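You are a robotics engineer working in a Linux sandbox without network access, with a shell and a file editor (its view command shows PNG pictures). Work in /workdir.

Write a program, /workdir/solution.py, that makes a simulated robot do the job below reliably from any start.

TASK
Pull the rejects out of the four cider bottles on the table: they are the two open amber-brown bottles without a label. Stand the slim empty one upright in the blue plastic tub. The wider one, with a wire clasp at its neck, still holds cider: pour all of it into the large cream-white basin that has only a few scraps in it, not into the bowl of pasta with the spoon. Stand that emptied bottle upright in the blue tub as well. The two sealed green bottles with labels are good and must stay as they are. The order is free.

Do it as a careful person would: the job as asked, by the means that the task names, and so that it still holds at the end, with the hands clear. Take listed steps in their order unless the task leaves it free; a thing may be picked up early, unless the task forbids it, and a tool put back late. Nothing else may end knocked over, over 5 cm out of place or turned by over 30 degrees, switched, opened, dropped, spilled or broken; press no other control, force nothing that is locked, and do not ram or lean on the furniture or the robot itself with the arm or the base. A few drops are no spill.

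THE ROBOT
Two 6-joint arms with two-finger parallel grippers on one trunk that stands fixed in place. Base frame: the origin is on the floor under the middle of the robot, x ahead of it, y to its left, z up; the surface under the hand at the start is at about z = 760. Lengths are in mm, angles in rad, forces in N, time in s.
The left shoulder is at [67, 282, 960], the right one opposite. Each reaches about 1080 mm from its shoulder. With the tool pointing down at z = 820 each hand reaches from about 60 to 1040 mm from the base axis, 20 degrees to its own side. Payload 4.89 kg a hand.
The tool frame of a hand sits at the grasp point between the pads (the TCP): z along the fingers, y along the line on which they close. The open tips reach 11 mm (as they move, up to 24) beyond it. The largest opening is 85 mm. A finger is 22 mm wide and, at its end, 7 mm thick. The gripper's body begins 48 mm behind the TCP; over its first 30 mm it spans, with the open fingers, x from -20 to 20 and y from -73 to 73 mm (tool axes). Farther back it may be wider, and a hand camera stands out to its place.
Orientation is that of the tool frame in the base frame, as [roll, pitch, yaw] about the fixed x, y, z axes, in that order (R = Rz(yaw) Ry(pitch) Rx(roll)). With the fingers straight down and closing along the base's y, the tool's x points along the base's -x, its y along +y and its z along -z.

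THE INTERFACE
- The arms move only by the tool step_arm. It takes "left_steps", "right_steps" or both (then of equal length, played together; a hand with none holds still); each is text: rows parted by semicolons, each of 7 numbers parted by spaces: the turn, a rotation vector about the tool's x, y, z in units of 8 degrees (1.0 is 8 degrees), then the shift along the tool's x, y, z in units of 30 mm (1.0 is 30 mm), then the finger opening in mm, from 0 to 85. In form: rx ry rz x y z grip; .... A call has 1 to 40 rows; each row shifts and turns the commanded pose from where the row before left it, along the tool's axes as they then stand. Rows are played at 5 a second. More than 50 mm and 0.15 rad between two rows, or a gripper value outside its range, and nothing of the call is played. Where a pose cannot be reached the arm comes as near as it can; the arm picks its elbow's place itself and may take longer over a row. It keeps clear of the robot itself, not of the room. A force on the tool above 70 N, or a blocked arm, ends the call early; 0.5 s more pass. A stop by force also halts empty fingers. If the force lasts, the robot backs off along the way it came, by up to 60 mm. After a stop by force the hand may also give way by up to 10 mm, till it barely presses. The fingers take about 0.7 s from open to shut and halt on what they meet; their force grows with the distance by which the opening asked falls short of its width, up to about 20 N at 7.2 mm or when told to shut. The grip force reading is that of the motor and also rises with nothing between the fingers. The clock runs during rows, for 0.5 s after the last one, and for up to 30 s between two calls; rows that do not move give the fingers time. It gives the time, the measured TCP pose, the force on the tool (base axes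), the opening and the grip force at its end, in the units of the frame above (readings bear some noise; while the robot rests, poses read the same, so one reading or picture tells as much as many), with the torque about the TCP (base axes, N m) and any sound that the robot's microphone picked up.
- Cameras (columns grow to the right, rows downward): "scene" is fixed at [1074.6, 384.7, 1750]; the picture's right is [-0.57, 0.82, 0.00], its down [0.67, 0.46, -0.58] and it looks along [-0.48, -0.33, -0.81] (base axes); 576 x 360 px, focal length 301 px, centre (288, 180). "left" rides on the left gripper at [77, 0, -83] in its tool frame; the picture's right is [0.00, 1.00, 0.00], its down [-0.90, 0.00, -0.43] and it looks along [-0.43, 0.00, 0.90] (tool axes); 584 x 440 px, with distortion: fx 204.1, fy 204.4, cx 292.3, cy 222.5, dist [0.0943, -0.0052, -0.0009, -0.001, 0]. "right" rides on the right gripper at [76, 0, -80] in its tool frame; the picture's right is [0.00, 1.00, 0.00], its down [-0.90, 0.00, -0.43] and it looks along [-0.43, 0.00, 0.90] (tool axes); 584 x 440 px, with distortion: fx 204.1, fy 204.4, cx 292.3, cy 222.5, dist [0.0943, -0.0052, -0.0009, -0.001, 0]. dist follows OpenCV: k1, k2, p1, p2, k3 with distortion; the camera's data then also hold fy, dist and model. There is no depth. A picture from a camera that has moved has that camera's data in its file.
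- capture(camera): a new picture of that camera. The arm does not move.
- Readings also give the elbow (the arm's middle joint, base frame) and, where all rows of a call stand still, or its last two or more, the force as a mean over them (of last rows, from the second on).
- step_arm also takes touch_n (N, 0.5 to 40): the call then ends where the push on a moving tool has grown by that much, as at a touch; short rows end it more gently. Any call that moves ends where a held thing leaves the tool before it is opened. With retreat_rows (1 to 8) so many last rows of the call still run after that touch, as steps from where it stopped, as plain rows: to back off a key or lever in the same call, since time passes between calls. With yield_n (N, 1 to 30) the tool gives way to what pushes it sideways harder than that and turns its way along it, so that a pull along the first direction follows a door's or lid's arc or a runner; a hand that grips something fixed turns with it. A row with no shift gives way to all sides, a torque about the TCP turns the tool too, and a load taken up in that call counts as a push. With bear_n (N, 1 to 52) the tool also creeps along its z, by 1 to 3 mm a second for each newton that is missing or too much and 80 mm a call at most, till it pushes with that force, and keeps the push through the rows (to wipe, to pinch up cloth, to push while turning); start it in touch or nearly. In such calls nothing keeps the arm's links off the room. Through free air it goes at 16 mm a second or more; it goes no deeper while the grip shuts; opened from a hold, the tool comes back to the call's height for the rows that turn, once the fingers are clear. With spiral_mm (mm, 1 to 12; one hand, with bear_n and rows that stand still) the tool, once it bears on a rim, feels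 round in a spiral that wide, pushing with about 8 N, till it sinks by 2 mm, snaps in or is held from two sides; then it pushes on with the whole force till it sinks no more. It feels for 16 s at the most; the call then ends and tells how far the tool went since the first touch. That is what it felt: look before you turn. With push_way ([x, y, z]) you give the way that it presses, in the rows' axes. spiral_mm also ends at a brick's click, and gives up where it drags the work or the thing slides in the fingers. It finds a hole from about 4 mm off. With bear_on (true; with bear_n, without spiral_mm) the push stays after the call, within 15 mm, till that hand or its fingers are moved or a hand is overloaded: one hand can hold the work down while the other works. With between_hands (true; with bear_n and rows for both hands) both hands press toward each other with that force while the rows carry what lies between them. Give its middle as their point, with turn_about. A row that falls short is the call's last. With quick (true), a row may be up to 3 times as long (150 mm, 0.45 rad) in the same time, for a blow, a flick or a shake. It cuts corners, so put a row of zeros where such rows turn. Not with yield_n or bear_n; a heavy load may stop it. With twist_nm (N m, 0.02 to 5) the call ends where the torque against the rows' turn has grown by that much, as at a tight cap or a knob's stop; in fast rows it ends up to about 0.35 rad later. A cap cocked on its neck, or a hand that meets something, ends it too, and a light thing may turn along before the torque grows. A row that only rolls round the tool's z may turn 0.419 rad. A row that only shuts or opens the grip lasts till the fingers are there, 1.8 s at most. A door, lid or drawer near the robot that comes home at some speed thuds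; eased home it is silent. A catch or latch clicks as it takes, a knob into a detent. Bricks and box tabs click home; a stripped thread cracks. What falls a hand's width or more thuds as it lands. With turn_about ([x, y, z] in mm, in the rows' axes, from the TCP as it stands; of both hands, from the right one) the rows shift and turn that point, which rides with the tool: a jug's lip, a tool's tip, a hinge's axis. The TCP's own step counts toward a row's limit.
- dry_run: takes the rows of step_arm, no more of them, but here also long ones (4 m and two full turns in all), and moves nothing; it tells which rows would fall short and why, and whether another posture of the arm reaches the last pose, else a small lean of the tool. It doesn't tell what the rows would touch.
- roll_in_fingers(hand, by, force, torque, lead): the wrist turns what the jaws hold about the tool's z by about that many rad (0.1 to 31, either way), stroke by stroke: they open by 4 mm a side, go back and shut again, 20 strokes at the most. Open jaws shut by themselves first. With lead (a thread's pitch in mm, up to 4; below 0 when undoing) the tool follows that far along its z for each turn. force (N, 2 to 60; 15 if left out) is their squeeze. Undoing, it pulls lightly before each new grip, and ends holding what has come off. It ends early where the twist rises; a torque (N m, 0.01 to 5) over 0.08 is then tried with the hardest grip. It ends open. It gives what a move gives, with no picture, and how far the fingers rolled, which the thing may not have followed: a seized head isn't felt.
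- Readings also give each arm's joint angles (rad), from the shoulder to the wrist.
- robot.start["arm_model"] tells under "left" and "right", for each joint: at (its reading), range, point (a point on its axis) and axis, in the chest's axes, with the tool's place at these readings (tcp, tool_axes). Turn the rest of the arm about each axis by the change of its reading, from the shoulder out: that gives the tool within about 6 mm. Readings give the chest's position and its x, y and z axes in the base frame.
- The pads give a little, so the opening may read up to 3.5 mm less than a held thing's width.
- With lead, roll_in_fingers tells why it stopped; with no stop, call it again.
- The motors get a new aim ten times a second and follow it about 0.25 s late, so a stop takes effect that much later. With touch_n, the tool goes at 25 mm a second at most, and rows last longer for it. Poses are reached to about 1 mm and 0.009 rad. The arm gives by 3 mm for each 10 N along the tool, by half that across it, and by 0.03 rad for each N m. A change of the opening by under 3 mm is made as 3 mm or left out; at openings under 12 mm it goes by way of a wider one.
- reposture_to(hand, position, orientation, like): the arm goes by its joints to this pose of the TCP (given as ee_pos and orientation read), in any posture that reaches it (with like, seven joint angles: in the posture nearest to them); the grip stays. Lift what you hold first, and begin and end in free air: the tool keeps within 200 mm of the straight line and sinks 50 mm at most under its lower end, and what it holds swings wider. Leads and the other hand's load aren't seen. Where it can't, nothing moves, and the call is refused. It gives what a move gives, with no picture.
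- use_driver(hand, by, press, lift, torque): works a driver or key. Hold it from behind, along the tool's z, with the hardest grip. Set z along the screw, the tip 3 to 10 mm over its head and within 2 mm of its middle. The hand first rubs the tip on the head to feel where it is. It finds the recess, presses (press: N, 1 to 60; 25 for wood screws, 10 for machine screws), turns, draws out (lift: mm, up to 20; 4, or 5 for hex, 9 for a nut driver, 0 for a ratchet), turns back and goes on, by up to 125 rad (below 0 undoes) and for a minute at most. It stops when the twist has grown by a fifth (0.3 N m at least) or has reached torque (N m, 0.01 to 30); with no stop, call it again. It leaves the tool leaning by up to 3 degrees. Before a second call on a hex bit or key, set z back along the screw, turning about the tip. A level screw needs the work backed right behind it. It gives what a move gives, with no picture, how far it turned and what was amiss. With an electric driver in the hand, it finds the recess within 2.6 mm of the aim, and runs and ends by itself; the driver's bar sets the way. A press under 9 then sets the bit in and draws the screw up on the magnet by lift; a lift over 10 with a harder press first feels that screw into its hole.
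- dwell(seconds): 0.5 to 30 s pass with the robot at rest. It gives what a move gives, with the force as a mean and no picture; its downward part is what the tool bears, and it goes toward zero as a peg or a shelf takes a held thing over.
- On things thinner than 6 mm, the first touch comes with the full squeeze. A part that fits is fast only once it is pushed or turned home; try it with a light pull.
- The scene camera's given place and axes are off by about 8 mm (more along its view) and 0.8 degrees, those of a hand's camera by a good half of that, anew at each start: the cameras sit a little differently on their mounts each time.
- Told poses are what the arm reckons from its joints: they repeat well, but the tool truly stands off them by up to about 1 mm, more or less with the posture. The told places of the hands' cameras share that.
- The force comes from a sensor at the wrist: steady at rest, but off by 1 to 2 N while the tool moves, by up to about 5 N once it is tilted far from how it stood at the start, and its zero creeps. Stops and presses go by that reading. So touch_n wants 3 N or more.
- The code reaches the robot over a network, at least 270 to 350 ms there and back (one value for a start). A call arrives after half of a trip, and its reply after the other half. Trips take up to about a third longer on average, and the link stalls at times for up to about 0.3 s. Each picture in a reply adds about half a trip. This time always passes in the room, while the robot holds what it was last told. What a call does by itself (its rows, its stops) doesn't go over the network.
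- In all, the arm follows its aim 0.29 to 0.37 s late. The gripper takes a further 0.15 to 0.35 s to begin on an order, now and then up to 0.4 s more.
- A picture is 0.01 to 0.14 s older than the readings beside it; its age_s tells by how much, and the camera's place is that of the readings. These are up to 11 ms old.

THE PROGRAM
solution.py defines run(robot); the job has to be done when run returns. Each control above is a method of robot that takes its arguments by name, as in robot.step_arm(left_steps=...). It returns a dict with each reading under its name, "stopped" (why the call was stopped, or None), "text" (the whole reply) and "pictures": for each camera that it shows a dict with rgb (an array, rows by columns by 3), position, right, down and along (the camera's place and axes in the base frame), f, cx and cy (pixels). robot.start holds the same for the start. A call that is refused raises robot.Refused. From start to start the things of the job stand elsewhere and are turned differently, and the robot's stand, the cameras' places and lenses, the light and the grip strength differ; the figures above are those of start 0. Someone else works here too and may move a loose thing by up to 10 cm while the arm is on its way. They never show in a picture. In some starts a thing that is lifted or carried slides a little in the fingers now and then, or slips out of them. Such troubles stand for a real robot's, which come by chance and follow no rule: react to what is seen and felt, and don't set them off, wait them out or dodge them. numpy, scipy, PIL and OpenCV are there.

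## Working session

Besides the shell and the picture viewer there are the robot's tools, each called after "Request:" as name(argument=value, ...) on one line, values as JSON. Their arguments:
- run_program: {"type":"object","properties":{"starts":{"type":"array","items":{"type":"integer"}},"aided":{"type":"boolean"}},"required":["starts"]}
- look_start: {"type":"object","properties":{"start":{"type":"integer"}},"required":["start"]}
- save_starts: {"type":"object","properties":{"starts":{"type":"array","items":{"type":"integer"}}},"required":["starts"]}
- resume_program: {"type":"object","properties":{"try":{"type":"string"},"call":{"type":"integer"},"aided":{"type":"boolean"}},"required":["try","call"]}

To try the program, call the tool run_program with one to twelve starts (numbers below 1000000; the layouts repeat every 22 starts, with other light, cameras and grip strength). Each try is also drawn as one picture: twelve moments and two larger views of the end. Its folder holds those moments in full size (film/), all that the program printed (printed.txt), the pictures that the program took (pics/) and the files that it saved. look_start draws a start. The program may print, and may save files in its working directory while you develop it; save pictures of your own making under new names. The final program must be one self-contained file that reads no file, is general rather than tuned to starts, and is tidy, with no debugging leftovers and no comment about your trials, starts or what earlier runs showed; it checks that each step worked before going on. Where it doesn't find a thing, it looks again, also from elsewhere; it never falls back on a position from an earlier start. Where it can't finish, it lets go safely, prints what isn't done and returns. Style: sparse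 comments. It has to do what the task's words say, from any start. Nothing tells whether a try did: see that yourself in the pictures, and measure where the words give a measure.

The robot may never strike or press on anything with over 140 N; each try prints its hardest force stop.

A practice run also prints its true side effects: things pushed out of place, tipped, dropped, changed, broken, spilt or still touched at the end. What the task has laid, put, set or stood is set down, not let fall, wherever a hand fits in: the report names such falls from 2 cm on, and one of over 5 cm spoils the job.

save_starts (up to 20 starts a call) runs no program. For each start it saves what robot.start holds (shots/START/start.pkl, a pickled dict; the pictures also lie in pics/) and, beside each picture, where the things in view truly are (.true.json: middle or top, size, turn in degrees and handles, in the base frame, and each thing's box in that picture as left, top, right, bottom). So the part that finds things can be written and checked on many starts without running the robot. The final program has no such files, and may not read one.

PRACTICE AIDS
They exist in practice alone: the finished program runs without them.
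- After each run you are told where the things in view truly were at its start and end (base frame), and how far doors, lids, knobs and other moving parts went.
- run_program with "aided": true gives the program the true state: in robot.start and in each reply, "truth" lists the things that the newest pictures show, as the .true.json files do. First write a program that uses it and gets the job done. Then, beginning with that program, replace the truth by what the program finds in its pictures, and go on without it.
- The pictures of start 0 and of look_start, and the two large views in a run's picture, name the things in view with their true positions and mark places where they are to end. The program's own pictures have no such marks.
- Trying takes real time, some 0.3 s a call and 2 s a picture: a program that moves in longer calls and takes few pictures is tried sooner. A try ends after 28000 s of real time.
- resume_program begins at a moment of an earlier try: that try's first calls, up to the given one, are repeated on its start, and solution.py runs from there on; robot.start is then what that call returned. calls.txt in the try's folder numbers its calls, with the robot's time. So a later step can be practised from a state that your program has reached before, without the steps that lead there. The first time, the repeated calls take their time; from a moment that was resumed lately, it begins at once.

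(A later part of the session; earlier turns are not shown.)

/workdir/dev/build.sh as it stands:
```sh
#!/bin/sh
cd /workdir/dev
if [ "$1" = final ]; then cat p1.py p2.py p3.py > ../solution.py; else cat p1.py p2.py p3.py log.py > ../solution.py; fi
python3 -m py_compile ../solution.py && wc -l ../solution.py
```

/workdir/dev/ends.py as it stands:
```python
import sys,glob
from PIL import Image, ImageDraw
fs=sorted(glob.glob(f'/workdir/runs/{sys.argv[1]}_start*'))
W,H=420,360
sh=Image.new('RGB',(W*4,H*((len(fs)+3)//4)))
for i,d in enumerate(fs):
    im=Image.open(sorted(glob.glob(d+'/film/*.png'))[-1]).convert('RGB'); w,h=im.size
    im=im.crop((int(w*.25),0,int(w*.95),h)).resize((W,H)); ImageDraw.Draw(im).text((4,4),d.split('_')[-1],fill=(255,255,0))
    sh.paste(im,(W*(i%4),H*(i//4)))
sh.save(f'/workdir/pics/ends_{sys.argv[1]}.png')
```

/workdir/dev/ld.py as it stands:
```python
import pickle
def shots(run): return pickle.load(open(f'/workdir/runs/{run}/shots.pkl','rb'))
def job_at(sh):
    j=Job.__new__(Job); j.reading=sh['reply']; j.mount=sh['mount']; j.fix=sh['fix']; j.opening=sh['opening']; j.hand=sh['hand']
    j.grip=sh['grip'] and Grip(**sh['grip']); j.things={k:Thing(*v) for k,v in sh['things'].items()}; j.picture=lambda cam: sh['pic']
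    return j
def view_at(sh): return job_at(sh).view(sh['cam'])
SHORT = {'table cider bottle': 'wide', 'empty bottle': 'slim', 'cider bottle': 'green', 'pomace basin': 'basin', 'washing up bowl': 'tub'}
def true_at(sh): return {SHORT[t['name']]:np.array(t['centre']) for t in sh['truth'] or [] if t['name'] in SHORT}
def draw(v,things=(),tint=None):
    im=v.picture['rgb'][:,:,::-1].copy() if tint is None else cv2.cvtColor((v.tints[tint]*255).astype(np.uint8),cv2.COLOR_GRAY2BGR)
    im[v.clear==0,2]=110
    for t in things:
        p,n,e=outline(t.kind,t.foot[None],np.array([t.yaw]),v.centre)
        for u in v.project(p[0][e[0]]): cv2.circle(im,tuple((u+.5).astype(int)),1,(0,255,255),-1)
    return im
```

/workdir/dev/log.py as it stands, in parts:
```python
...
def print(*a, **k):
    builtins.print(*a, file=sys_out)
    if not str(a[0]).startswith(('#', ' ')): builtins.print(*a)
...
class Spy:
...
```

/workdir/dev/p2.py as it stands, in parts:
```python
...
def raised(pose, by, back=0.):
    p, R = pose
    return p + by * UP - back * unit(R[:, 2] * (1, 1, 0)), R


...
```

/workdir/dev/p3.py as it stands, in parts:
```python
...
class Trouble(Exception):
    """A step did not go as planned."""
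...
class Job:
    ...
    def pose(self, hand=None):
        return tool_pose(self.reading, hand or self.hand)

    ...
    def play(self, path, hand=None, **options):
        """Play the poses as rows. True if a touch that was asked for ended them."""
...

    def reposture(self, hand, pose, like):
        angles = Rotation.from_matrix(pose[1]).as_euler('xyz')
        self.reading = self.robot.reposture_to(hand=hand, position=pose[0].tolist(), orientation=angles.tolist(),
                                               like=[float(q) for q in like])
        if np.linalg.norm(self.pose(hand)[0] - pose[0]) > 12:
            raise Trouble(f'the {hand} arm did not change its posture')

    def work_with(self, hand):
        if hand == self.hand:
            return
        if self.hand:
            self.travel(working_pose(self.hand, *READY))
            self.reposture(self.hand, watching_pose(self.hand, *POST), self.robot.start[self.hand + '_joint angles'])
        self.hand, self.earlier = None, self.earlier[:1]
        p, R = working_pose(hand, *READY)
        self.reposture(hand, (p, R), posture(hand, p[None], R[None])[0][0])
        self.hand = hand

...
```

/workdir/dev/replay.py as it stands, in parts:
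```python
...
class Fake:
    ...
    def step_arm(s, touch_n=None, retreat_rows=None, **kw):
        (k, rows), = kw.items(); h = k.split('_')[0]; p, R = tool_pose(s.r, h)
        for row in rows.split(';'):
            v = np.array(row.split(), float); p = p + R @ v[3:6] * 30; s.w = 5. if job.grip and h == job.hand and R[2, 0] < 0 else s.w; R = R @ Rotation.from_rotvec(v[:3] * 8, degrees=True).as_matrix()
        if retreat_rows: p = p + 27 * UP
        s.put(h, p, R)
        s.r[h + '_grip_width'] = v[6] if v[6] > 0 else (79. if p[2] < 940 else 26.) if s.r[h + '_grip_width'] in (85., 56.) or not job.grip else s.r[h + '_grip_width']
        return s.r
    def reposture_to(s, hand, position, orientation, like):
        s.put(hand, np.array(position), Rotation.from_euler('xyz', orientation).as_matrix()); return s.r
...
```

```bash
cd /workdir/dev; python3 - <<'E'
p=open('p3.py').read()
old=p[p.index("    def reposture(self, hand, pose, like):"):p.index("    def work_with(self, hand):")]
new='''    def reposture(self, hand, pose, like):
        """Change the arm's posture; where no way is found, ask again from a little higher."""
        goal = dict(position=pose[0].tolist(), orientation=Rotation.from_matrix(pose[1]).as_euler('xyz').tolist())
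        for _ in range(4):
            with suppress(self.robot.Refused):
                self.reading = self.robot.reposture_to(hand=hand, like=[float(q) for q in like], **goal)
                if np.linalg.norm(self.pose(hand)[0] - pose[0]) < 12:
                    return
            self.play([raised(self.pose(hand), 12)], hand)
        raise Trouble(f'the {hand} arm did not change its posture')

'''
p=p.replace(old,new); open('p3.py','w').write(p)
E
cat > exp3.py <<'E'


# ---- experiment: every other posture change is refused
_ga = Spy.__getattr__
_n = [0]
def _ga2(self, name):
    call = _ga(self, name)
    if name != 'reposture_to': return call
    def maybe(**kw):
        _n[0] += 1
        if _n[0] % 2:
            print('forced refusal'); return self.r.step_arm(left_steps='0 0 0 9 0 0 85')
        return call(**kw)
    return maybe
Spy.__getattr__ = _ga2
E
sh build.sh; cat exp3.py >> ../solution.py; python3 -m py_compile ../solution.py; awk 'length>120{print FILENAME, FNR}' p1.py p2.py p3.py
```

```text
1206 ../solution.py
```

Request:
run_program(starts=[98], aided=true)

```text
start 98: the program ran to its end; ended at 255 s after 91 calls; force stops 0; side effects: none; picture: runs/040_start98/film.png
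truly, at the start (base frame, mm): empty bottle middle [833.0, 33.0, 879.0], turned -11.0 degrees; washing up bowl middle [613.0, 137.0, 808.0], turned -5.0 degrees; table cider bottle middle [1072.0, 450.0, 885.0], turned -92.0 degrees; pomace basin middle [639.0, -323.0, 811.0], turned -14.0 degrees; cider bottle middle [910.0, 120.0, 908.0], turned -90.0 degrees; cider bottle middle [859.0, -109.0, 908.0], turned -174.0 degrees
truly, at the end (base frame, mm): empty bottle middle [663.0, 125.0, 885.0], turned 49.0 degrees; washing up bowl middle [608.0, 137.0, 807.0], turned -5.0 degrees; table cider bottle middle [563.0, 139.0, 892.0], turned -99.0 degrees; pomace basin middle [639.0, -323.0, 811.0], turned -14.0 degrees; cider bottle middle [910.0, 120.0, 908.0], turned -90.0 degrees; cider bottle middle [859.0, -109.0, 908.0], turned -174.0 degrees; table cider bottle wire bail middle [564.0, 139.0, 1019.0], turned to -0.0 degrees (shut 0.0, open 105.0)
truly, parts that move: table cider bottle wire bail turns from 0 (shut) to 105 (open) degrees: 0 at the start, 0 to 0 on the way, -0 at the end
forced refusal
forced refusal
forced refusal
Done.
real 873
```

```bash
cd /workdir; sh dev/build.sh final; cp solution.py dev/final_041.py; for i in 1 2 3; do cp dev/p$i.py dev/p${i}_041.py; done; awk 'length>120{print FNR}' solution.py; grep -nE "open\(|pickle|truth|Spy|experiment" solution.py; tail -12 solution.py
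```

```text
1128 ../solution.py
                self.recover()


def run(robot):
    job = Job(robot)
    try:
        job.work()
    except (Trouble, robot.Refused) as trouble:
        print('Giving up:', trouble)
    job.leave()
    left = job.left_to_do()
    print('Not done: ' + '; '.join(left) if left else 'Done.')
```

Request:
run_program(starts=[103,105,106,107,108,109,110,111,112,113,115,121], aided=false)

```text
start 103: the program ran to its end; ended at 217 s after 78 calls; force stops 0; side effects: none; picture: runs/041_start103/film.png
truly, at the start (base frame, mm): empty bottle middle [852.0, 8.0, 879.0], turned 40.0 degrees; washing up bowl middle [651.0, 122.0, 807.0], turned 87.0 degrees; table cider bottle middle [944.0, 338.0, 885.0], turned -90.0 degrees; pomace basin middle [605.0, -187.0, 811.0], turned -2.0 degrees; cider bottle middle [831.0, 160.0, 908.0], turned 89.0 degrees; cider bottle middle [920.0, -100.0, 908.0], turned -90.0 degrees
truly, at the end (base frame, mm): empty bottle middle [644.0, 75.0, 885.0], turned 59.0 degrees; washing up bowl middle [650.0, 127.0, 807.0], turned 87.0 degrees; table cider bottle middle [652.0, 177.0, 891.0], turned -113.0 degrees; pomace basin middle [605.0, -187.0, 811.0], turned -2.0 degrees; cider bottle middle [831.0, 160.0, 908.0], turned 89.0 degrees; cider bottle middle [920.0, -100.0, 908.0], turned -90.0 degrees; table cider bottle wire bail middle [652.0, 177.0, 1019.0], turned to 0.0 degrees (shut 0.0, open 105.0)
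truly, parts that move: table cider bottle wire bail turns from 0 (shut) to 105 (open) degrees: 0 at the start, 0 to 0 on the way, 0 at the end
Done.

start 105: the program ran to its end; ended at 236 s after 81 calls; force stops 0; side effects: none; picture: runs/041_start105/film.png
truly, at the start (base frame, mm): empty bottle middle [886.0, -13.0, 879.0], turned 147.0 degrees; washing up bowl middle [652.0, 96.0, 807.0], turned 6.0 degrees; table cider bottle middle [944.0, 288.0, 885.0], turned -90.0 degrees; pomace basin middle [633.0, -332.0, 811.0], turned 23.0 degrees; cider bottle middle [899.0, 110.0, 908.0], turned 46.0 degrees; cider bottle middle [860.0, -119.0, 908.0], turned 1.0 degrees; table fork middle [591.0, 338.0, 768.0], turned -85.0 degrees; check place mat middle [636.0, 134.0, 762.0], its own corners [[489.0, 362.0, 762.0], [493.0, -80.0, 762.0], [779.0, -85.0, 763.0], [775.0, 352.0, 762.0]], 100% lying open
truly, at the end (base frame, mm): empty bottle middle [603.0, 91.0, 885.0], turned -160.0 degrees; washing up bowl middle [659.0, 97.0, 807.0], turned 6.0 degrees; table cider bottle middle [704.0, 107.0, 891.0], turned -134.0 degrees; pomace basin middle [633.0, -332.0, 811.0], turned 23.0 degrees; cider bottle middle [899.0, 110.0, 908.0], turned 46.0 degrees; cider bottle middle [860.0, -119.0, 908.0], turned 1.0 degrees; table cider bottle wire bail middle [703.0, 107.0, 1019.0], turned to 0.0 degrees (shut 0.0, open 105.0)
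truly, parts that move: table cider bottle wire bail turns from 0 (shut) to 105 (open) degrees: 0 at the start, 0 to 0 on the way, 0 at the end
Done.

start 106: the program ran to its end; ended at 213 s after 78 calls; force stops 0; side effects: none; picture: runs/041_start106/film.png
truly, at the start (base frame, mm): empty bottle middle [892.0, -14.0, 879.0], turned 42.0 degrees; washing up bowl middle [648.0, 52.0, 807.0], turned -80.0 degrees; table cider bottle middle [944.0, 238.0, 885.0], turned -90.0 degrees; pomace basin middle [658.0, -280.0, 811.0], turned -2.0 degrees; cider bottle middle [871.0, 109.0, 908.0], turned -137.0 degrees; cider bottle middle [870.0, -163.0, 908.0], turned -11.0 degrees
truly, at the end (base frame, mm): empty bottle middle [651.0, 2.0, 885.0], turned 59.0 degrees; washing up bowl middle [647.0, 57.0, 807.0], turned -80.0 degrees; table cider bottle middle [638.0, 107.0, 891.0], turned -120.0 degrees; pomace basin middle [658.0, -280.0, 811.0], turned -2.0 degrees; cider bottle middle [871.0, 109.0, 908.0], turned -137.0 degrees; cider bottle middle [870.0, -163.0, 908.0], turned -11.0 degrees; table cider bottle wire bail middle [638.0, 107.0, 1019.0], turned to 0.0 degrees (shut 0.0, open 105.0); check place mat middle [636.0, 84.0, 762.0], its own corners [[489.0, 312.0, 762.0], [493.0, -130.0, 762.0], [779.0, -135.0, 763.0], [775.0, 302.0, 762.0]], 100% lying open
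truly, parts that move: table cider bottle wire bail turns from 0 (shut) to 105 (open) degrees: 0 at the start, 0 to 0 on the way, 0 at the end
Done.

start 107: the program ran to its end; ended at 229 s after 79 calls; force stops 0; side effects: none; picture: runs/041_start107/film.png
truly, at the start (base frame, mm): empty bottle middle [929.0, -47.0, 879.0], turned 140.0 degrees; washing up bowl middle [746.0, 43.0, 808.0], turned 91.0 degrees; table cider bottle middle [994.0, 288.0, 885.0], turned -90.0 degrees; pomace basin middle [647.0, -413.0, 811.0], turned 150.0 degrees; cider bottle middle [952.0, 147.0, 908.0], turned -165.0 degrees; cider bottle middle [970.0, -150.0, 908.0], turned -90.0 degrees
truly, at the end (base frame, mm): empty bottle middle [746.0, 91.0, 885.0], turned 162.0 degrees; washing up bowl middle [746.0, 38.0, 807.0], turned 91.0 degrees; table cider bottle middle [750.0, -11.0, 891.0], turned -126.0 degrees; pomace basin middle [647.0, -413.0, 811.0], turned 150.0 degrees; cider bottle middle [952.0, 147.0, 908.0], turned -165.0 degrees; cider bottle middle [970.0, -150.0, 908.0], turned -90.0 degrees; table cider bottle wire bail middle [749.0, -10.0, 1019.0], turned to 0.0 degrees (shut 0.0, open 105.0)
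truly, parts that move: table cider bottle wire bail turns from 0 (shut) to 105 (open) degrees: 0 at the start, 0 to 0 on the way, 0 at the end
Done.

start 108: the program ran to its end; ended at 211 s after 79 calls; force stops 0; side effects: none; picture: runs/041_start108/film.png
truly, at the start (base frame, mm): empty bottle middle [951.0, 26.0, 879.0], turned -69.0 degrees; washing up bowl middle [647.0, 132.0, 807.0], turned 84.0 degrees; table cider bottle middle [994.0, 288.0, 885.0], turned -90.0 degrees; pomace basin middle [650.0, -238.0, 811.0], turned 93.0 degrees; cider bottle middle [923.0, 172.0, 908.0], turned 180.0 degrees; cider bottle middle [920.0, -111.0, 908.0], turned -170.0 degrees
truly, at the end (base frame, mm): empty bottle middle [654.0, 176.0, 885.0], turned -61.0 degrees; washing up bowl middle [647.0, 128.0, 807.0], turned 84.0 degrees; table cider bottle middle [644.0, 75.0, 891.0], turned -117.0 degrees; pomace basin middle [650.0, -238.0, 811.0], turned 93.0 degrees; cider bottle middle [923.0, 172.0, 908.0], turned 180.0 degrees; cider bottle middle [920.0, -111.0, 908.0], turned -170.0 degrees; table cider bottle wire bail middle [644.0, 75.0, 1019.0], turned to 0.0 degrees (shut 0.0, open 105.0)
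truly, parts that move: table cider bottle wire bail turns from 0 (shut) to 105 (open) degrees: 0 at the start, 0 to 0 on the way, 0 at the end
Done.

start 109: the program ran to its end; ended at 232 s after 79 calls; force stops 0; side effects: none; picture: runs/041_start109/film.png
truly, at the start (base frame, mm): empty bottle middle [950.0, 14.0, 879.0], turned -103.0 degrees; washing up bowl middle [679.0, 57.0, 807.0], turned 7.0 degrees; table cider bottle middle [994.0, 338.0, 885.0], turned -90.0 degrees; pomace basin middle [662.0, -248.0, 811.0], turned 89.0 degrees; cider bottle middle [912.0, 186.0, 908.0], turned 116.0 degrees; cider bottle middle [970.0, -100.0, 908.0], turned -90.0 degrees
truly, at the end (base frame, mm): empty bottle middle [628.0, 57.0, 885.0], turned -100.0 degrees; washing up bowl middle [684.0, 58.0, 807.0], turned 7.0 degrees; table cider bottle middle [731.0, 66.0, 891.0], turned -136.0 degrees; pomace basin middle [662.0, -248.0, 811.0], turned 89.0 degrees; cider bottle middle [912.0, 186.0, 908.0], turned 116.0 degrees; cider bottle middle [970.0, -100.0, 908.0], turned -90.0 degrees; table cider bottle wire bail middle [731.0, 67.0, 1019.0], turned to 0.0 degrees (shut 0.0, open 105.0)
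truly, parts that move: table cider bottle wire bail turns from 0 (shut) to 105 (open) degrees: 0 at the start, 0 to 0 on the way, 0 at the end
Done.

start 110: the program ran to its end; ended at 215 s after 78 calls; force stops 0; side effects: none; picture: runs/041_start110/film.png
truly, at the start (base frame, mm): empty bottle middle [913.0, 71.0, 879.0], turned 111.0 degrees; washing up bowl middle [619.0, 110.0, 807.0], turned 61.0 degrees; table cider bottle middle [944.0, 338.0, 885.0], turned -90.0 degrees; pomace basin middle [588.0, -270.0, 811.0], turned 177.0 degrees; cider bottle middle [847.0, 201.0, 908.0], turned 77.0 degrees; cider bottle middle [846.0, -48.0, 908.0], turned 114.0 degrees; table fork middle [591.0, 388.0, 768.0], turned -85.0 degrees; check place mat middle [636.0, 184.0, 761.0], its own corners [[489.0, 413.0, 762.0], [491.0, -29.0, 762.0], [777.0, -39.0, 763.0], [775.0, 403.0, 762.0]], 100% lying open; side plate middle [614.0, 508.0, 770.0], turned 123.0 degrees; table cider bottle wire bail middle [944.0, 338.0, 1013.0], turned to 0.0 degrees (shut 0.0, open 105.0)
truly, at the end (base frame, mm): empty bottle middle [640.0, 158.0, 885.0], turned 95.0 degrees; washing up bowl middle [617.0, 108.0, 807.0], turned 61.0 degrees; table cider bottle middle [596.0, 66.0, 891.0], turned -131.0 degrees; pomace basin middle [588.0, -270.0, 811.0], turned 177.0 degrees; cider bottle middle [847.0, 201.0, 908.0], turned 77.0 degrees; cider bottle middle [846.0, -48.0, 908.0], turned 114.0 degrees; table cider bottle wire bail middle [596.0, 66.0, 1019.0], turned to 0.0 degrees (shut 0.0, open 105.0)
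truly, parts that move: table cider bottle wire bail turns from 0 (shut) to 105 (open) degrees: 0 at the start, 0 to 0 on the way, 0 at the end
Done.

start 111: the program ran to its end; ended at 284 s after 112 calls; force stops 0; side effects: none; picture: runs/041_start111/film.png
truly, at the start (base frame, mm): empty bottle middle [896.0, -8.0, 879.0], turned 114.0 degrees; washing up bowl middle [609.0, 49.0, 808.0], turned -16.0 degrees; table cider bottle middle [944.0, 288.0, 885.0], turned -90.0 degrees; pomace basin middle [614.0, -297.0, 811.0], turned 0.0 degrees; cider bottle middle [857.0, 144.0, 908.0], turned 74.0 degrees; cider bottle middle [923.0, -115.0, 908.0], turned -85.0 degrees; table fork middle [591.0, 338.0, 768.0], turned -85.0 degrees; check place mat middle [637.0, 134.0, 762.0], its own corners [[489.0, 362.0, 762.0], [494.0, -80.0, 762.0], [780.0, -85.0, 762.0], [775.0, 352.0, 762.0]], 100% lying open; side plate middle [614.0, 458.0, 770.0], turned 123.0 degrees
truly, at the end (base frame, mm): empty bottle middle [559.0, 67.0, 885.0], turned 118.0 degrees; washing up bowl middle [613.0, 48.0, 807.0], turned -16.0 degrees; table cider bottle middle [658.0, 35.0, 891.0], turned -105.0 degrees; pomace basin middle [614.0, -297.0, 811.0], turned 0.0 degrees; cider bottle middle [857.0, 144.0, 908.0], turned 74.0 degrees; cider bottle middle [923.0, -115.0, 908.0], turned -85.0 degrees; table cider bottle wire bail middle [659.0, 35.0, 1019.0], turned to 0.0 degrees (shut 0.0, open 105.0)
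truly, parts that move: table cider bottle wire bail turns from 0 (shut) to 105 (open) degrees: 0 at the start, 0 to 0 on the way, 0 at the end
Trying again: the slim bottle slid in the fingers
Done.

start 112: the program ran to its end; ended at 218 s after 78 calls; force stops 0; side effects: none; picture: runs/041_start112/film.png
truly, at the start (base frame, mm): empty bottle middle [901.0, -7.0, 879.0], turned -18.0 degrees; washing up bowl middle [709.0, 103.0, 807.0], turned 79.0 degrees; table cider bottle middle [994.0, 338.0, 885.0], turned -90.0 degrees; pomace basin middle [631.0, -304.0, 811.0], turned 8.0 degrees; cider bottle middle [919.0, 164.0, 908.0], turned -35.0 degrees; cider bottle middle [970.0, -100.0, 908.0], turned -90.0 degrees; check place mat middle [686.0, 184.0, 762.0], its own corners [[539.0, 412.0, 762.0], [544.0, -30.0, 762.0], [829.0, -34.0, 763.0], [825.0, 402.0, 762.0]], 100% lying open; table fork middle [641.0, 388.0, 768.0], turned -85.0 degrees
truly, at the end (base frame, mm): empty bottle middle [721.0, 150.0, 885.0], turned 0.0 degrees; washing up bowl middle [709.0, 100.0, 807.0], turned 79.0 degrees; table cider bottle middle [698.0, 51.0, 891.0], turned -128.0 degrees; pomace basin middle [631.0, -304.0, 811.0], turned 9.0 degrees; cider bottle middle [919.0, 164.0, 908.0], turned -35.0 degrees; cider bottle middle [970.0, -100.0, 908.0], turned -90.0 degrees; table cider bottle wire bail middle [698.0, 51.0, 1019.0], turned to 0.0 degrees (shut 0.0, open 105.0)
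truly, parts that move: table cider bottle wire bail turns from 0 (shut) to 105 (open) degrees: 0 at the start, 0 to 0 on the way, 0 at the end
Done.

start 113: the program ran to its end; ended at 278 s after 115 calls; force stops 0; side effects: none; picture: runs/041_start113/film.png
truly, at the start (base frame, mm): empty bottle middle [866.0, -36.0, 879.0], turned -171.0 degrees; washing up bowl middle [594.0, 58.0, 807.0], turned 83.0 degrees; table cider bottle middle [944.0, 288.0, 885.0], turned -90.0 degrees; pomace basin middle [603.0, -283.0, 811.0], turned 171.0 degrees; cider bottle middle [884.0, 141.0, 908.0], turned 59.0 degrees; cider bottle middle [920.0, -150.0, 908.0], turned -90.0 degrees; table fork middle [591.0, 338.0, 768.0], turned -85.0 degrees
truly, at the end (base frame, mm): empty bottle middle [604.0, 105.0, 885.0], turned -175.0 degrees; washing up bowl middle [594.0, 53.0, 807.0], turned 83.0 degrees; table cider bottle middle [591.0, 2.0, 891.0], turned -121.0 degrees; pomace basin middle [603.0, -283.0, 811.0], turned 171.0 degrees; cider bottle middle [884.0, 141.0, 908.0], turned 59.0 degrees; cider bottle middle [920.0, -150.0, 908.0], turned -90.0 degrees; table cider bottle wire bail middle [591.0, 2.0, 1019.0], turned to 0.0 degrees (shut 0.0, open 105.0)
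truly, parts that move: table cider bottle wire bail turns from 0 (shut) to 105 (open) degrees: 0 at the start, 0 to 0 on the way, 0 at the end
Trying again: the wide bottle slid in the fingers
No longer where it was: wide
Done.

start 115: the program ran to its end; ended at 214 s after 78 calls; force stops 0; side effects: none; picture: runs/041_start115/film.png
truly, at the start (base frame, mm): empty bottle middle [875.0, -48.0, 879.0], turned 99.0 degrees; washing up bowl middle [588.0, 91.0, 807.0], turned 66.0 degrees; table cider bottle middle [944.0, 288.0, 885.0], turned -90.0 degrees; pomace basin middle [624.0, -353.0, 811.0], turned 179.0 degrees; cider bottle middle [851.0, 174.0, 908.0], turned -107.0 degrees; cider bottle middle [920.0, -150.0, 908.0], turned -90.0 degrees
truly, at the end (base frame, mm): empty bottle middle [607.0, 138.0, 885.0], turned 99.0 degrees; washing up bowl middle [588.0, 88.0, 807.0], turned 66.0 degrees; table cider bottle middle [568.0, 43.0, 891.0], turned -124.0 degrees; pomace basin middle [624.0, -353.0, 811.0], turned 179.0 degrees; cider bottle middle [851.0, 174.0, 908.0], turned -107.0 degrees; cider bottle middle [920.0, -150.0, 908.0], turned -90.0 degrees; table cider bottle wire bail middle [569.0, 43.0, 1019.0], turned to 0.0 degrees (shut 0.0, open 105.0)
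truly, parts that move: table cider bottle wire bail turns from 0 (shut) to 105 (open) degrees: 0 at the start, 0 to 0 on the way, 0 at the end
Done.

start 121: the program ran to its end; ended at 237 s after 82 calls; force stops 0; side effects: none; picture: runs/041_start121/film.png
truly, at the start (base frame, mm): empty bottle middle [966.0, 32.0, 879.0], turned -174.0 degrees; washing up bowl middle [645.0, 161.0, 808.0], turned -8.0 degrees; table cider bottle middle [994.0, 288.0, 885.0], turned -90.0 degrees; pomace basin middle [679.0, -288.0, 811.0], turned 99.0 degrees; cider bottle middle [948.0, 144.0, 908.0], turned -23.0 degrees; cider bottle middle [979.0, -108.0, 908.0], turned 25.0 degrees; table fork middle [641.0, 338.0, 768.0], turned -85.0 degrees
truly, at the end (base frame, mm): empty bottle middle [594.0, 163.0, 886.0], turned -155.0 degrees; washing up bowl middle [648.0, 162.0, 807.0], turned -8.0 degrees; table cider bottle middle [667.0, 164.0, 891.0], turned -130.0 degrees; pomace basin middle [679.0, -288.0, 811.0], turned 99.0 degrees; cider bottle middle [948.0, 144.0, 908.0], turned -23.0 degrees; cider bottle middle [979.0, -108.0, 908.0], turned 25.0 degrees; table cider bottle wire bail middle [668.0, 164.0, 1019.0], turned to 0.0 degrees (shut 0.0, open 105.0)
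truly, parts that move: table cider bottle wire bail turns from 0 (shut) to 105 (open) degrees: 0 at the start, 0 to 0 on the way, 0 at the end
Done.
```

Request:
save_starts(starts=[113,121])

```text
shots/113: start.pkl, pics/000_scene.true.json, pics/000_right.true.json, pics/000_left.true.json
shots/121: start.pkl, pics/000_scene.true.json, pics/000_right.true.json, pics/000_left.true.json
```

```bash
cd /workdir/dev; python3 ends.py 041; python3 replay.py 041_start121 900 | cut -c1-200; echo; python3 replay.py 041_start113 900 | cut -c1-200;  awk '{print $1,$2,$4,$5,$6}' ../runs/041_start121/calls.txt | grep -v capture | tr '\n' ';' | cut -c1-1500
```

```text
   things basin(681,-287 0.59) pasta(921,453 0.59) tub(645,158 0.86) spoon(898,448 0.50) green 1(947,142 0.57) green 2(979,-107 0.51) slim(968,32 0.78) wide(996,287 0.55)
s/016_left.png fits ba 0.64 pa 0.34 tu 0.66 sp 0.36 gr 0.41 gr 0.43 sl 0.67 wi 0.45 | same ba 0.91 pa 1.00 tu 0.97 gr 0.99 gr 1.00 sl 1.00 wi 1.00 []
s/020_left.png fits ba 0.70 pa 0.26 tu 0.65 sp 0.35 gr 0.51 gr 0.38 sl 0.63 wi 0.48 | same ba 1.00 pa 1.00 tu 1.00 gr 1.00 gr 1.00 sl 1.00 wi 1.00 []
s/024_left.png fits ba 0.72 pa 0.24 tu 0.65 sp 0.32 gr 0.46 gr 0.39 sl 0.64 wi 0.40 | same ba 1.00 pa 1.00 tu 0.99 gr 0.99 gr 1.00 sl 1.00 wi 1.00 []
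/036_right.png fits ba 0.66 pa 0.43 tu 0.63 sp 0.26 gr 0.43 gr 0.39 sl 0.63 wi 0.02 | same ba 0.98 pa 0.99 tu 0.98 gr 0.98 gr 1.00 sl 1.00 []
/041_right.png fits ba 0.66 pa 0.42 tu 0.64 sp 0.30 gr 0.44 gr 0.39 sl 0.61 wi 0.02 | same ba 0.99 pa 1.00 tu 1.00 gr 1.00 gr 1.00 sl 1.00 []
/056_right.png fits ba 0.75 pa 0.43 tu 0.68 sp 0.30 gr 0.44 gr 0.41 sl 0.66 wi 0.02 | same ba 0.84 pa 1.00 tu 0.97 gr 1.00 gr 1.00 sl 1.00 []
/072_right.png fits ba 0.59 pa 0.64 tu 0.63 sp 0.29 gr 0.43 gr 0.36 sl 0.53 wi -0.04 | same ba 1.00 pa 1.00 tu 0.99 gr 1.00 gr 1.00 sl 1.00 wi 1.00 []
/076_right.png fits ba 0.58 pa 0.65 tu 0.54 sp 0.43 gr 0.49 gr 0.43 sl 0.52 wi -0.04 | same ba 0.96 pa 1.00 tu 0.98 gr 1.00 gr 1.00 sl 1.00 wi 1.00 []
/080_right.png fits ba 0.55 pa 0.64 tu 0.45 sp 0.33 gr 0.44 gr 0.33 sl 0.44 wi -0.01 | same ba 0.96 pa 1.00 tu 0.99 gr 1.00 gr 0.98 sl 1.00 wi 0.95 []
s/089_left.png fits ba 0.58 pa 0.58 tu 0.59 sp 0.30 gr 0.44 gr 0.38 sl -0.01 wi 0.04 | same ba 0.94 pa 1.00 tu 0.98 gr 1.00 gr 0.97 wi 0.96 []
/098_right.png fits ba 0.60 pa 0.57 tu 0.63 sp 0.24 gr 0.45 gr 0.38 sl 0.68 wi 0.03 | same ba 0.93 pa 1.00 tu 0.98 gr 1.00 gr 1.00 sl 1.00 wi 0.92 []
   things basin(681,-287 0.59) pasta(921,453 0.59) tub(645,158 0.86) spoon(898,448 0.50) green 1(947,142 0.57) green 2(979,-107 0.51) slim(592,167 0.78) wide(667,163 0.78)

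   things basin(606,-285 0.69) pasta(869,454 0.54) tub(597,56 0.85) spoon(843,449 0.46) green 1(887,140 0.44) green 2(921,-152 0.41) slim(871,-40 0.66) wide(955,288 0.50)
s/016_left.png fits ba 0.59 pa 0.19 tu 0.64 sp 0.39 gr 0.26 gr 0.49 sl 0.69 wi 0.27 | same ba 1.00 pa 1.00 tu 0.98 gr 1.00 gr 1.00 sl 1.00 wi 1.00 []
s/020_left.png fits ba 0.69 pa 0.15 tu 0.57 sp 0.34 gr 0.29 gr 0.46 sl 0.69 wi 0.28 | same ba 0.97 pa 1.00 tu 1.00 gr 1.00 gr 1.00 sl 1.00 wi 1.00 []
s/024_left.png fits ba 0.71 pa 0.08 tu 0.60 sp 0.25 gr 0.23 gr 0.47 sl 0.67 wi 0.26 | same ba 0.99 pa 0.99 tu 1.00 gr 1.00 gr 1.00 sl 1.00 wi 0.99 []
Trying again: the wide bottle slid in the fingers
s/044_left.png fits ba 0.62 pa 0.07 tu 0.65 sp 0.25 gr 0.23 gr 0.46 sl 0.59 wi 0.23 | same ba 1.00 pa 0.99 tu 0.99 gr 1.00 gr 1.00 sl 1.00 wi 1.00 []
s/049_left.png fits ba 0.65 pa 0.45 tu 0.74 sp 0.43 gr 0.26 gr 0.43 sl 0.67 wi 0.38 | same ba 0.98 pa 1.00 tu 0.99 gr 0.99 gr 1.00 sl 1.00 wi 0.98 []
   things basin(606,-285 0.69) pasta(869,454 0.54) tub(597,56 0.85) spoon(843,449 0.46) green 1(887,140 0.44) green 2(921,-152 0.41) slim(871,-40 0.66) wide(946,284 0.51)
s/057_left.png fits ba 0.58 pa 0.19 tu 0.64 sp 0.38 gr 0.26 gr 0.50 sl 0.70 wi 0.39 | same ba 1.00 pa 1.00 tu 0.98 gr 1.00 gr 1.00 sl 1.00 wi 1.00 []
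s/061_left.png fits ba 0.70 pa 0.14 tu 0.57 sp 0.31 gr 0.31 gr 0.47 sl 0.67 wi 0.39 | same ba 0.99 pa 1.00 tu 1.00 gr 1.00 gr 1.00 sl 1.00 wi 1.00 []
s/065_left.png fits ba 0.71 pa 0.09 tu 0.59 sp 0.26 gr 0.22 gr 0.46 sl 0.67 wi 0.27 | same ba 0.99 pa 0.99 tu 1.00 gr 1.00 gr 1.00 sl 1.00 wi 0.99 []
/076_right.png fits ba 0.65 pa 0.10 tu 0.65 sp 0.29 gr 0.22 gr 0.46 sl 0.68 wi 0.03 | same ba 0.96 pa 0.98 tu 0.98 gr 1.00 gr 1.00 sl 1.00 []
/080_right.png fits ba 0.61 pa 0.10 tu 0.62 sp 0.25 gr 0.22 gr 0.47 sl 0.69 wi 0.03 | same ba 0.98 pa 1.00 tu 1.00 gr 1.00 gr 1.00 sl 1.00 []
/096_right.png fits ba 0.53 pa 0.08 tu 0.66 sp 0.26 gr 0.23 gr 0.46 sl 0.69 wi 0.03 | same ba 0.92 pa 0.36 tu 0.95 gr 1.00 gr 1.00 sl 1.00 []
s/106_left.png fits ba 0.56 pa 0.09 tu 0.61 sp 0.24 gr 0.22 gr 0.42 sl 0.61 wi 0.51 | same ba 0.99 pa 0.38 tu 0.97 gr 1.00 gr 1.00 sl 1.00 wi 1.00 []
s/110_left.png fits ba 0.52 pa 0.10 tu 0.61 sp 0.26 gr 0.22 gr 0.41 sl 0.66 wi 0.37 | same ba 1.00 pa 0.97 tu 0.98 gr 1.00 gr 1.00 sl 1.00 wi 0.99 []
s/114_left.png fits ba 0.51 pa 0.01 tu 0.62 sp 0.26 gr 0.24 gr 0.40 sl 0.34 wi 0.39 | same ba 1.00 pa 0.99 tu 1.00 gr 0.99 gr 1.00 sl 0.99 wi 0.99 []
/123_right.png fits ba 0.53 pa 0.10 tu 0.64 sp 0.27 gr 0.22 gr 0.48 sl -0.01 wi 0.28 | same ba 0.96 pa 0.94 tu 0.98 gr 0.99 gr 1.00 wi 0.83 []
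OUT OF STEP ../runs/041_start113/pics/133_scene.png left
   things basin(606,-285 0.69) pasta(869,454 0.54) tub(597,56 0.85) spoon(843,449 0.46) green 1(887,140 0.44) green 2(921,-152 0.41) slim(603,105 0.00) wide(591,8 0.00)
1 2.2 step_arm  ;3 6.9 step_arm  ;5 12.1 reposture_to  ;7 15.7 step_arm  ;10 45.2 step_arm  ;14 49.0 step_arm  ;18 52.7 step_arm  ;22 55.8 step_arm  ;23 60.9 step_arm  ;24 63.3 step_arm  ;25 66.4 step_arm  ;27 79.5 step_arm  ;28 81.7 step_arm  ;31 84.3 dwell  ;32 88.2 step_arm  ;35 98.3 step_arm  ;36 107.2 step_arm  ;37 110.0 dwell  ;38 112.4 dwell  ;39 114.7 dwell  ;40 122.7 step_arm  ;41 124.2 dwell  ;42 141.0 step_arm  ;45 151.3 step_arm  ;46 153.6 step_arm  ;47 155.3 step_arm  ;48 157.7 step_arm  ;49 159.9 step_arm  ;50 165.8 step_arm  ;51 170.0 reposture_to  ;52 174.2 reposture_to  ;53 179.7 step_arm  ;57 183.5 step_arm  ;61 187.2 step_arm  ;65 190.1 step_arm  ;66 195.2 step_arm  ;67 197.1 step_arm  ;68 200.2 step_arm  ;70 208.6 step_arm  ;73 219.8 step_arm  ;74 221.5 step_arm  ;75 223.9 step_arm  ;76 226.0 step_arm  ;77 231.1 step_arm  ;81 236.1 step_arm  ;
```

View /workdir/runs/041_start121/film.png

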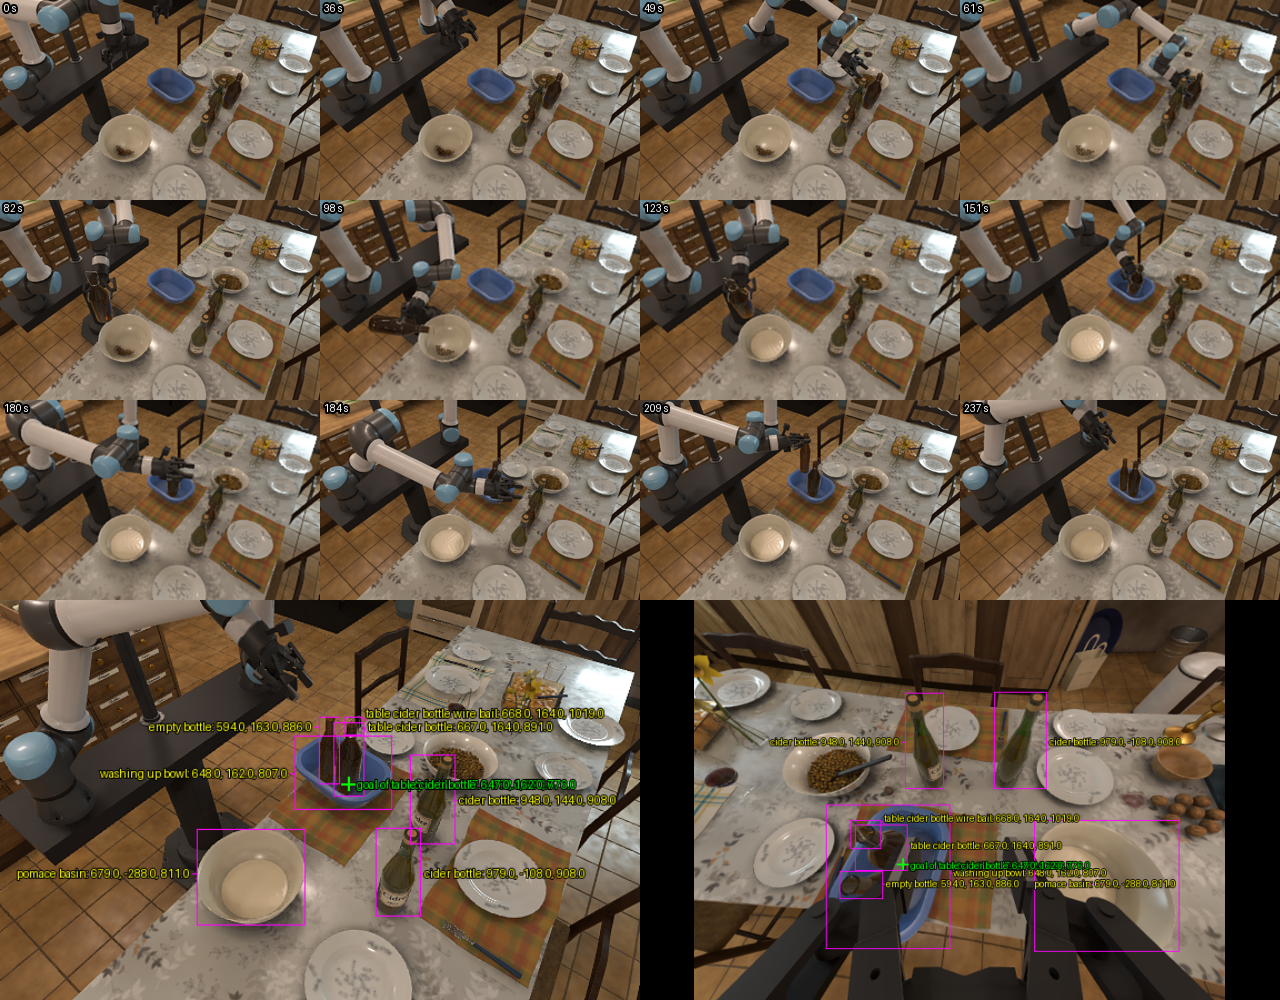

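```bash
cd /workdir; ls; ls dev | head -80; cmp solution.py dev/final_041.py && echo same; wc solution.py
```

```text
__pycache__
dev
pics
runs
shots
show.py
solution.py
start0
build.sh
cal_test.py
coll.py
core0.py
data.pkl
e1.py
e2.py
e3.py
ends.py
exp.py
exp2.py
exp3.py
final_016.py
final_026.py
final_030.py
final_033.py
final_041.py
fing.py
found.pkl
fx.pkl
hold_data.py
holds.pkl
ld.py
lg.sh
load.py
log.py
mc.txt
mv.py
p1.py
p1_016.py
p1_026.py
p1_030.py
p1_033.py
p1_041.py
p2.py
p2_016.py
p2_026.py
p2_030.py
p2_033.py
p2_041.py
p2_old_route.py
p3.py
p3_016.py
p3_026.py
p3_030.py
p3_033.py
p3_041.py
p3_before_gate.py
plan.txt
prof.py
prof2.py
r1.py
replay.py
rp
sheet.py
t1.py
t10.py
t11.py
t12.py
t13.py
t14.py
t15.py
t16.py
t17.py
t18.py
t2.py
t3.py
t4.py
t5.py
t6.py
t7.py
t8.py
t9.py
t_all.py
t_col.py
t_det.py
t_mc.py
t_mount.py
t_mount2.py
t_pasta.py
same
 1128  6166 51632 solution.py
```

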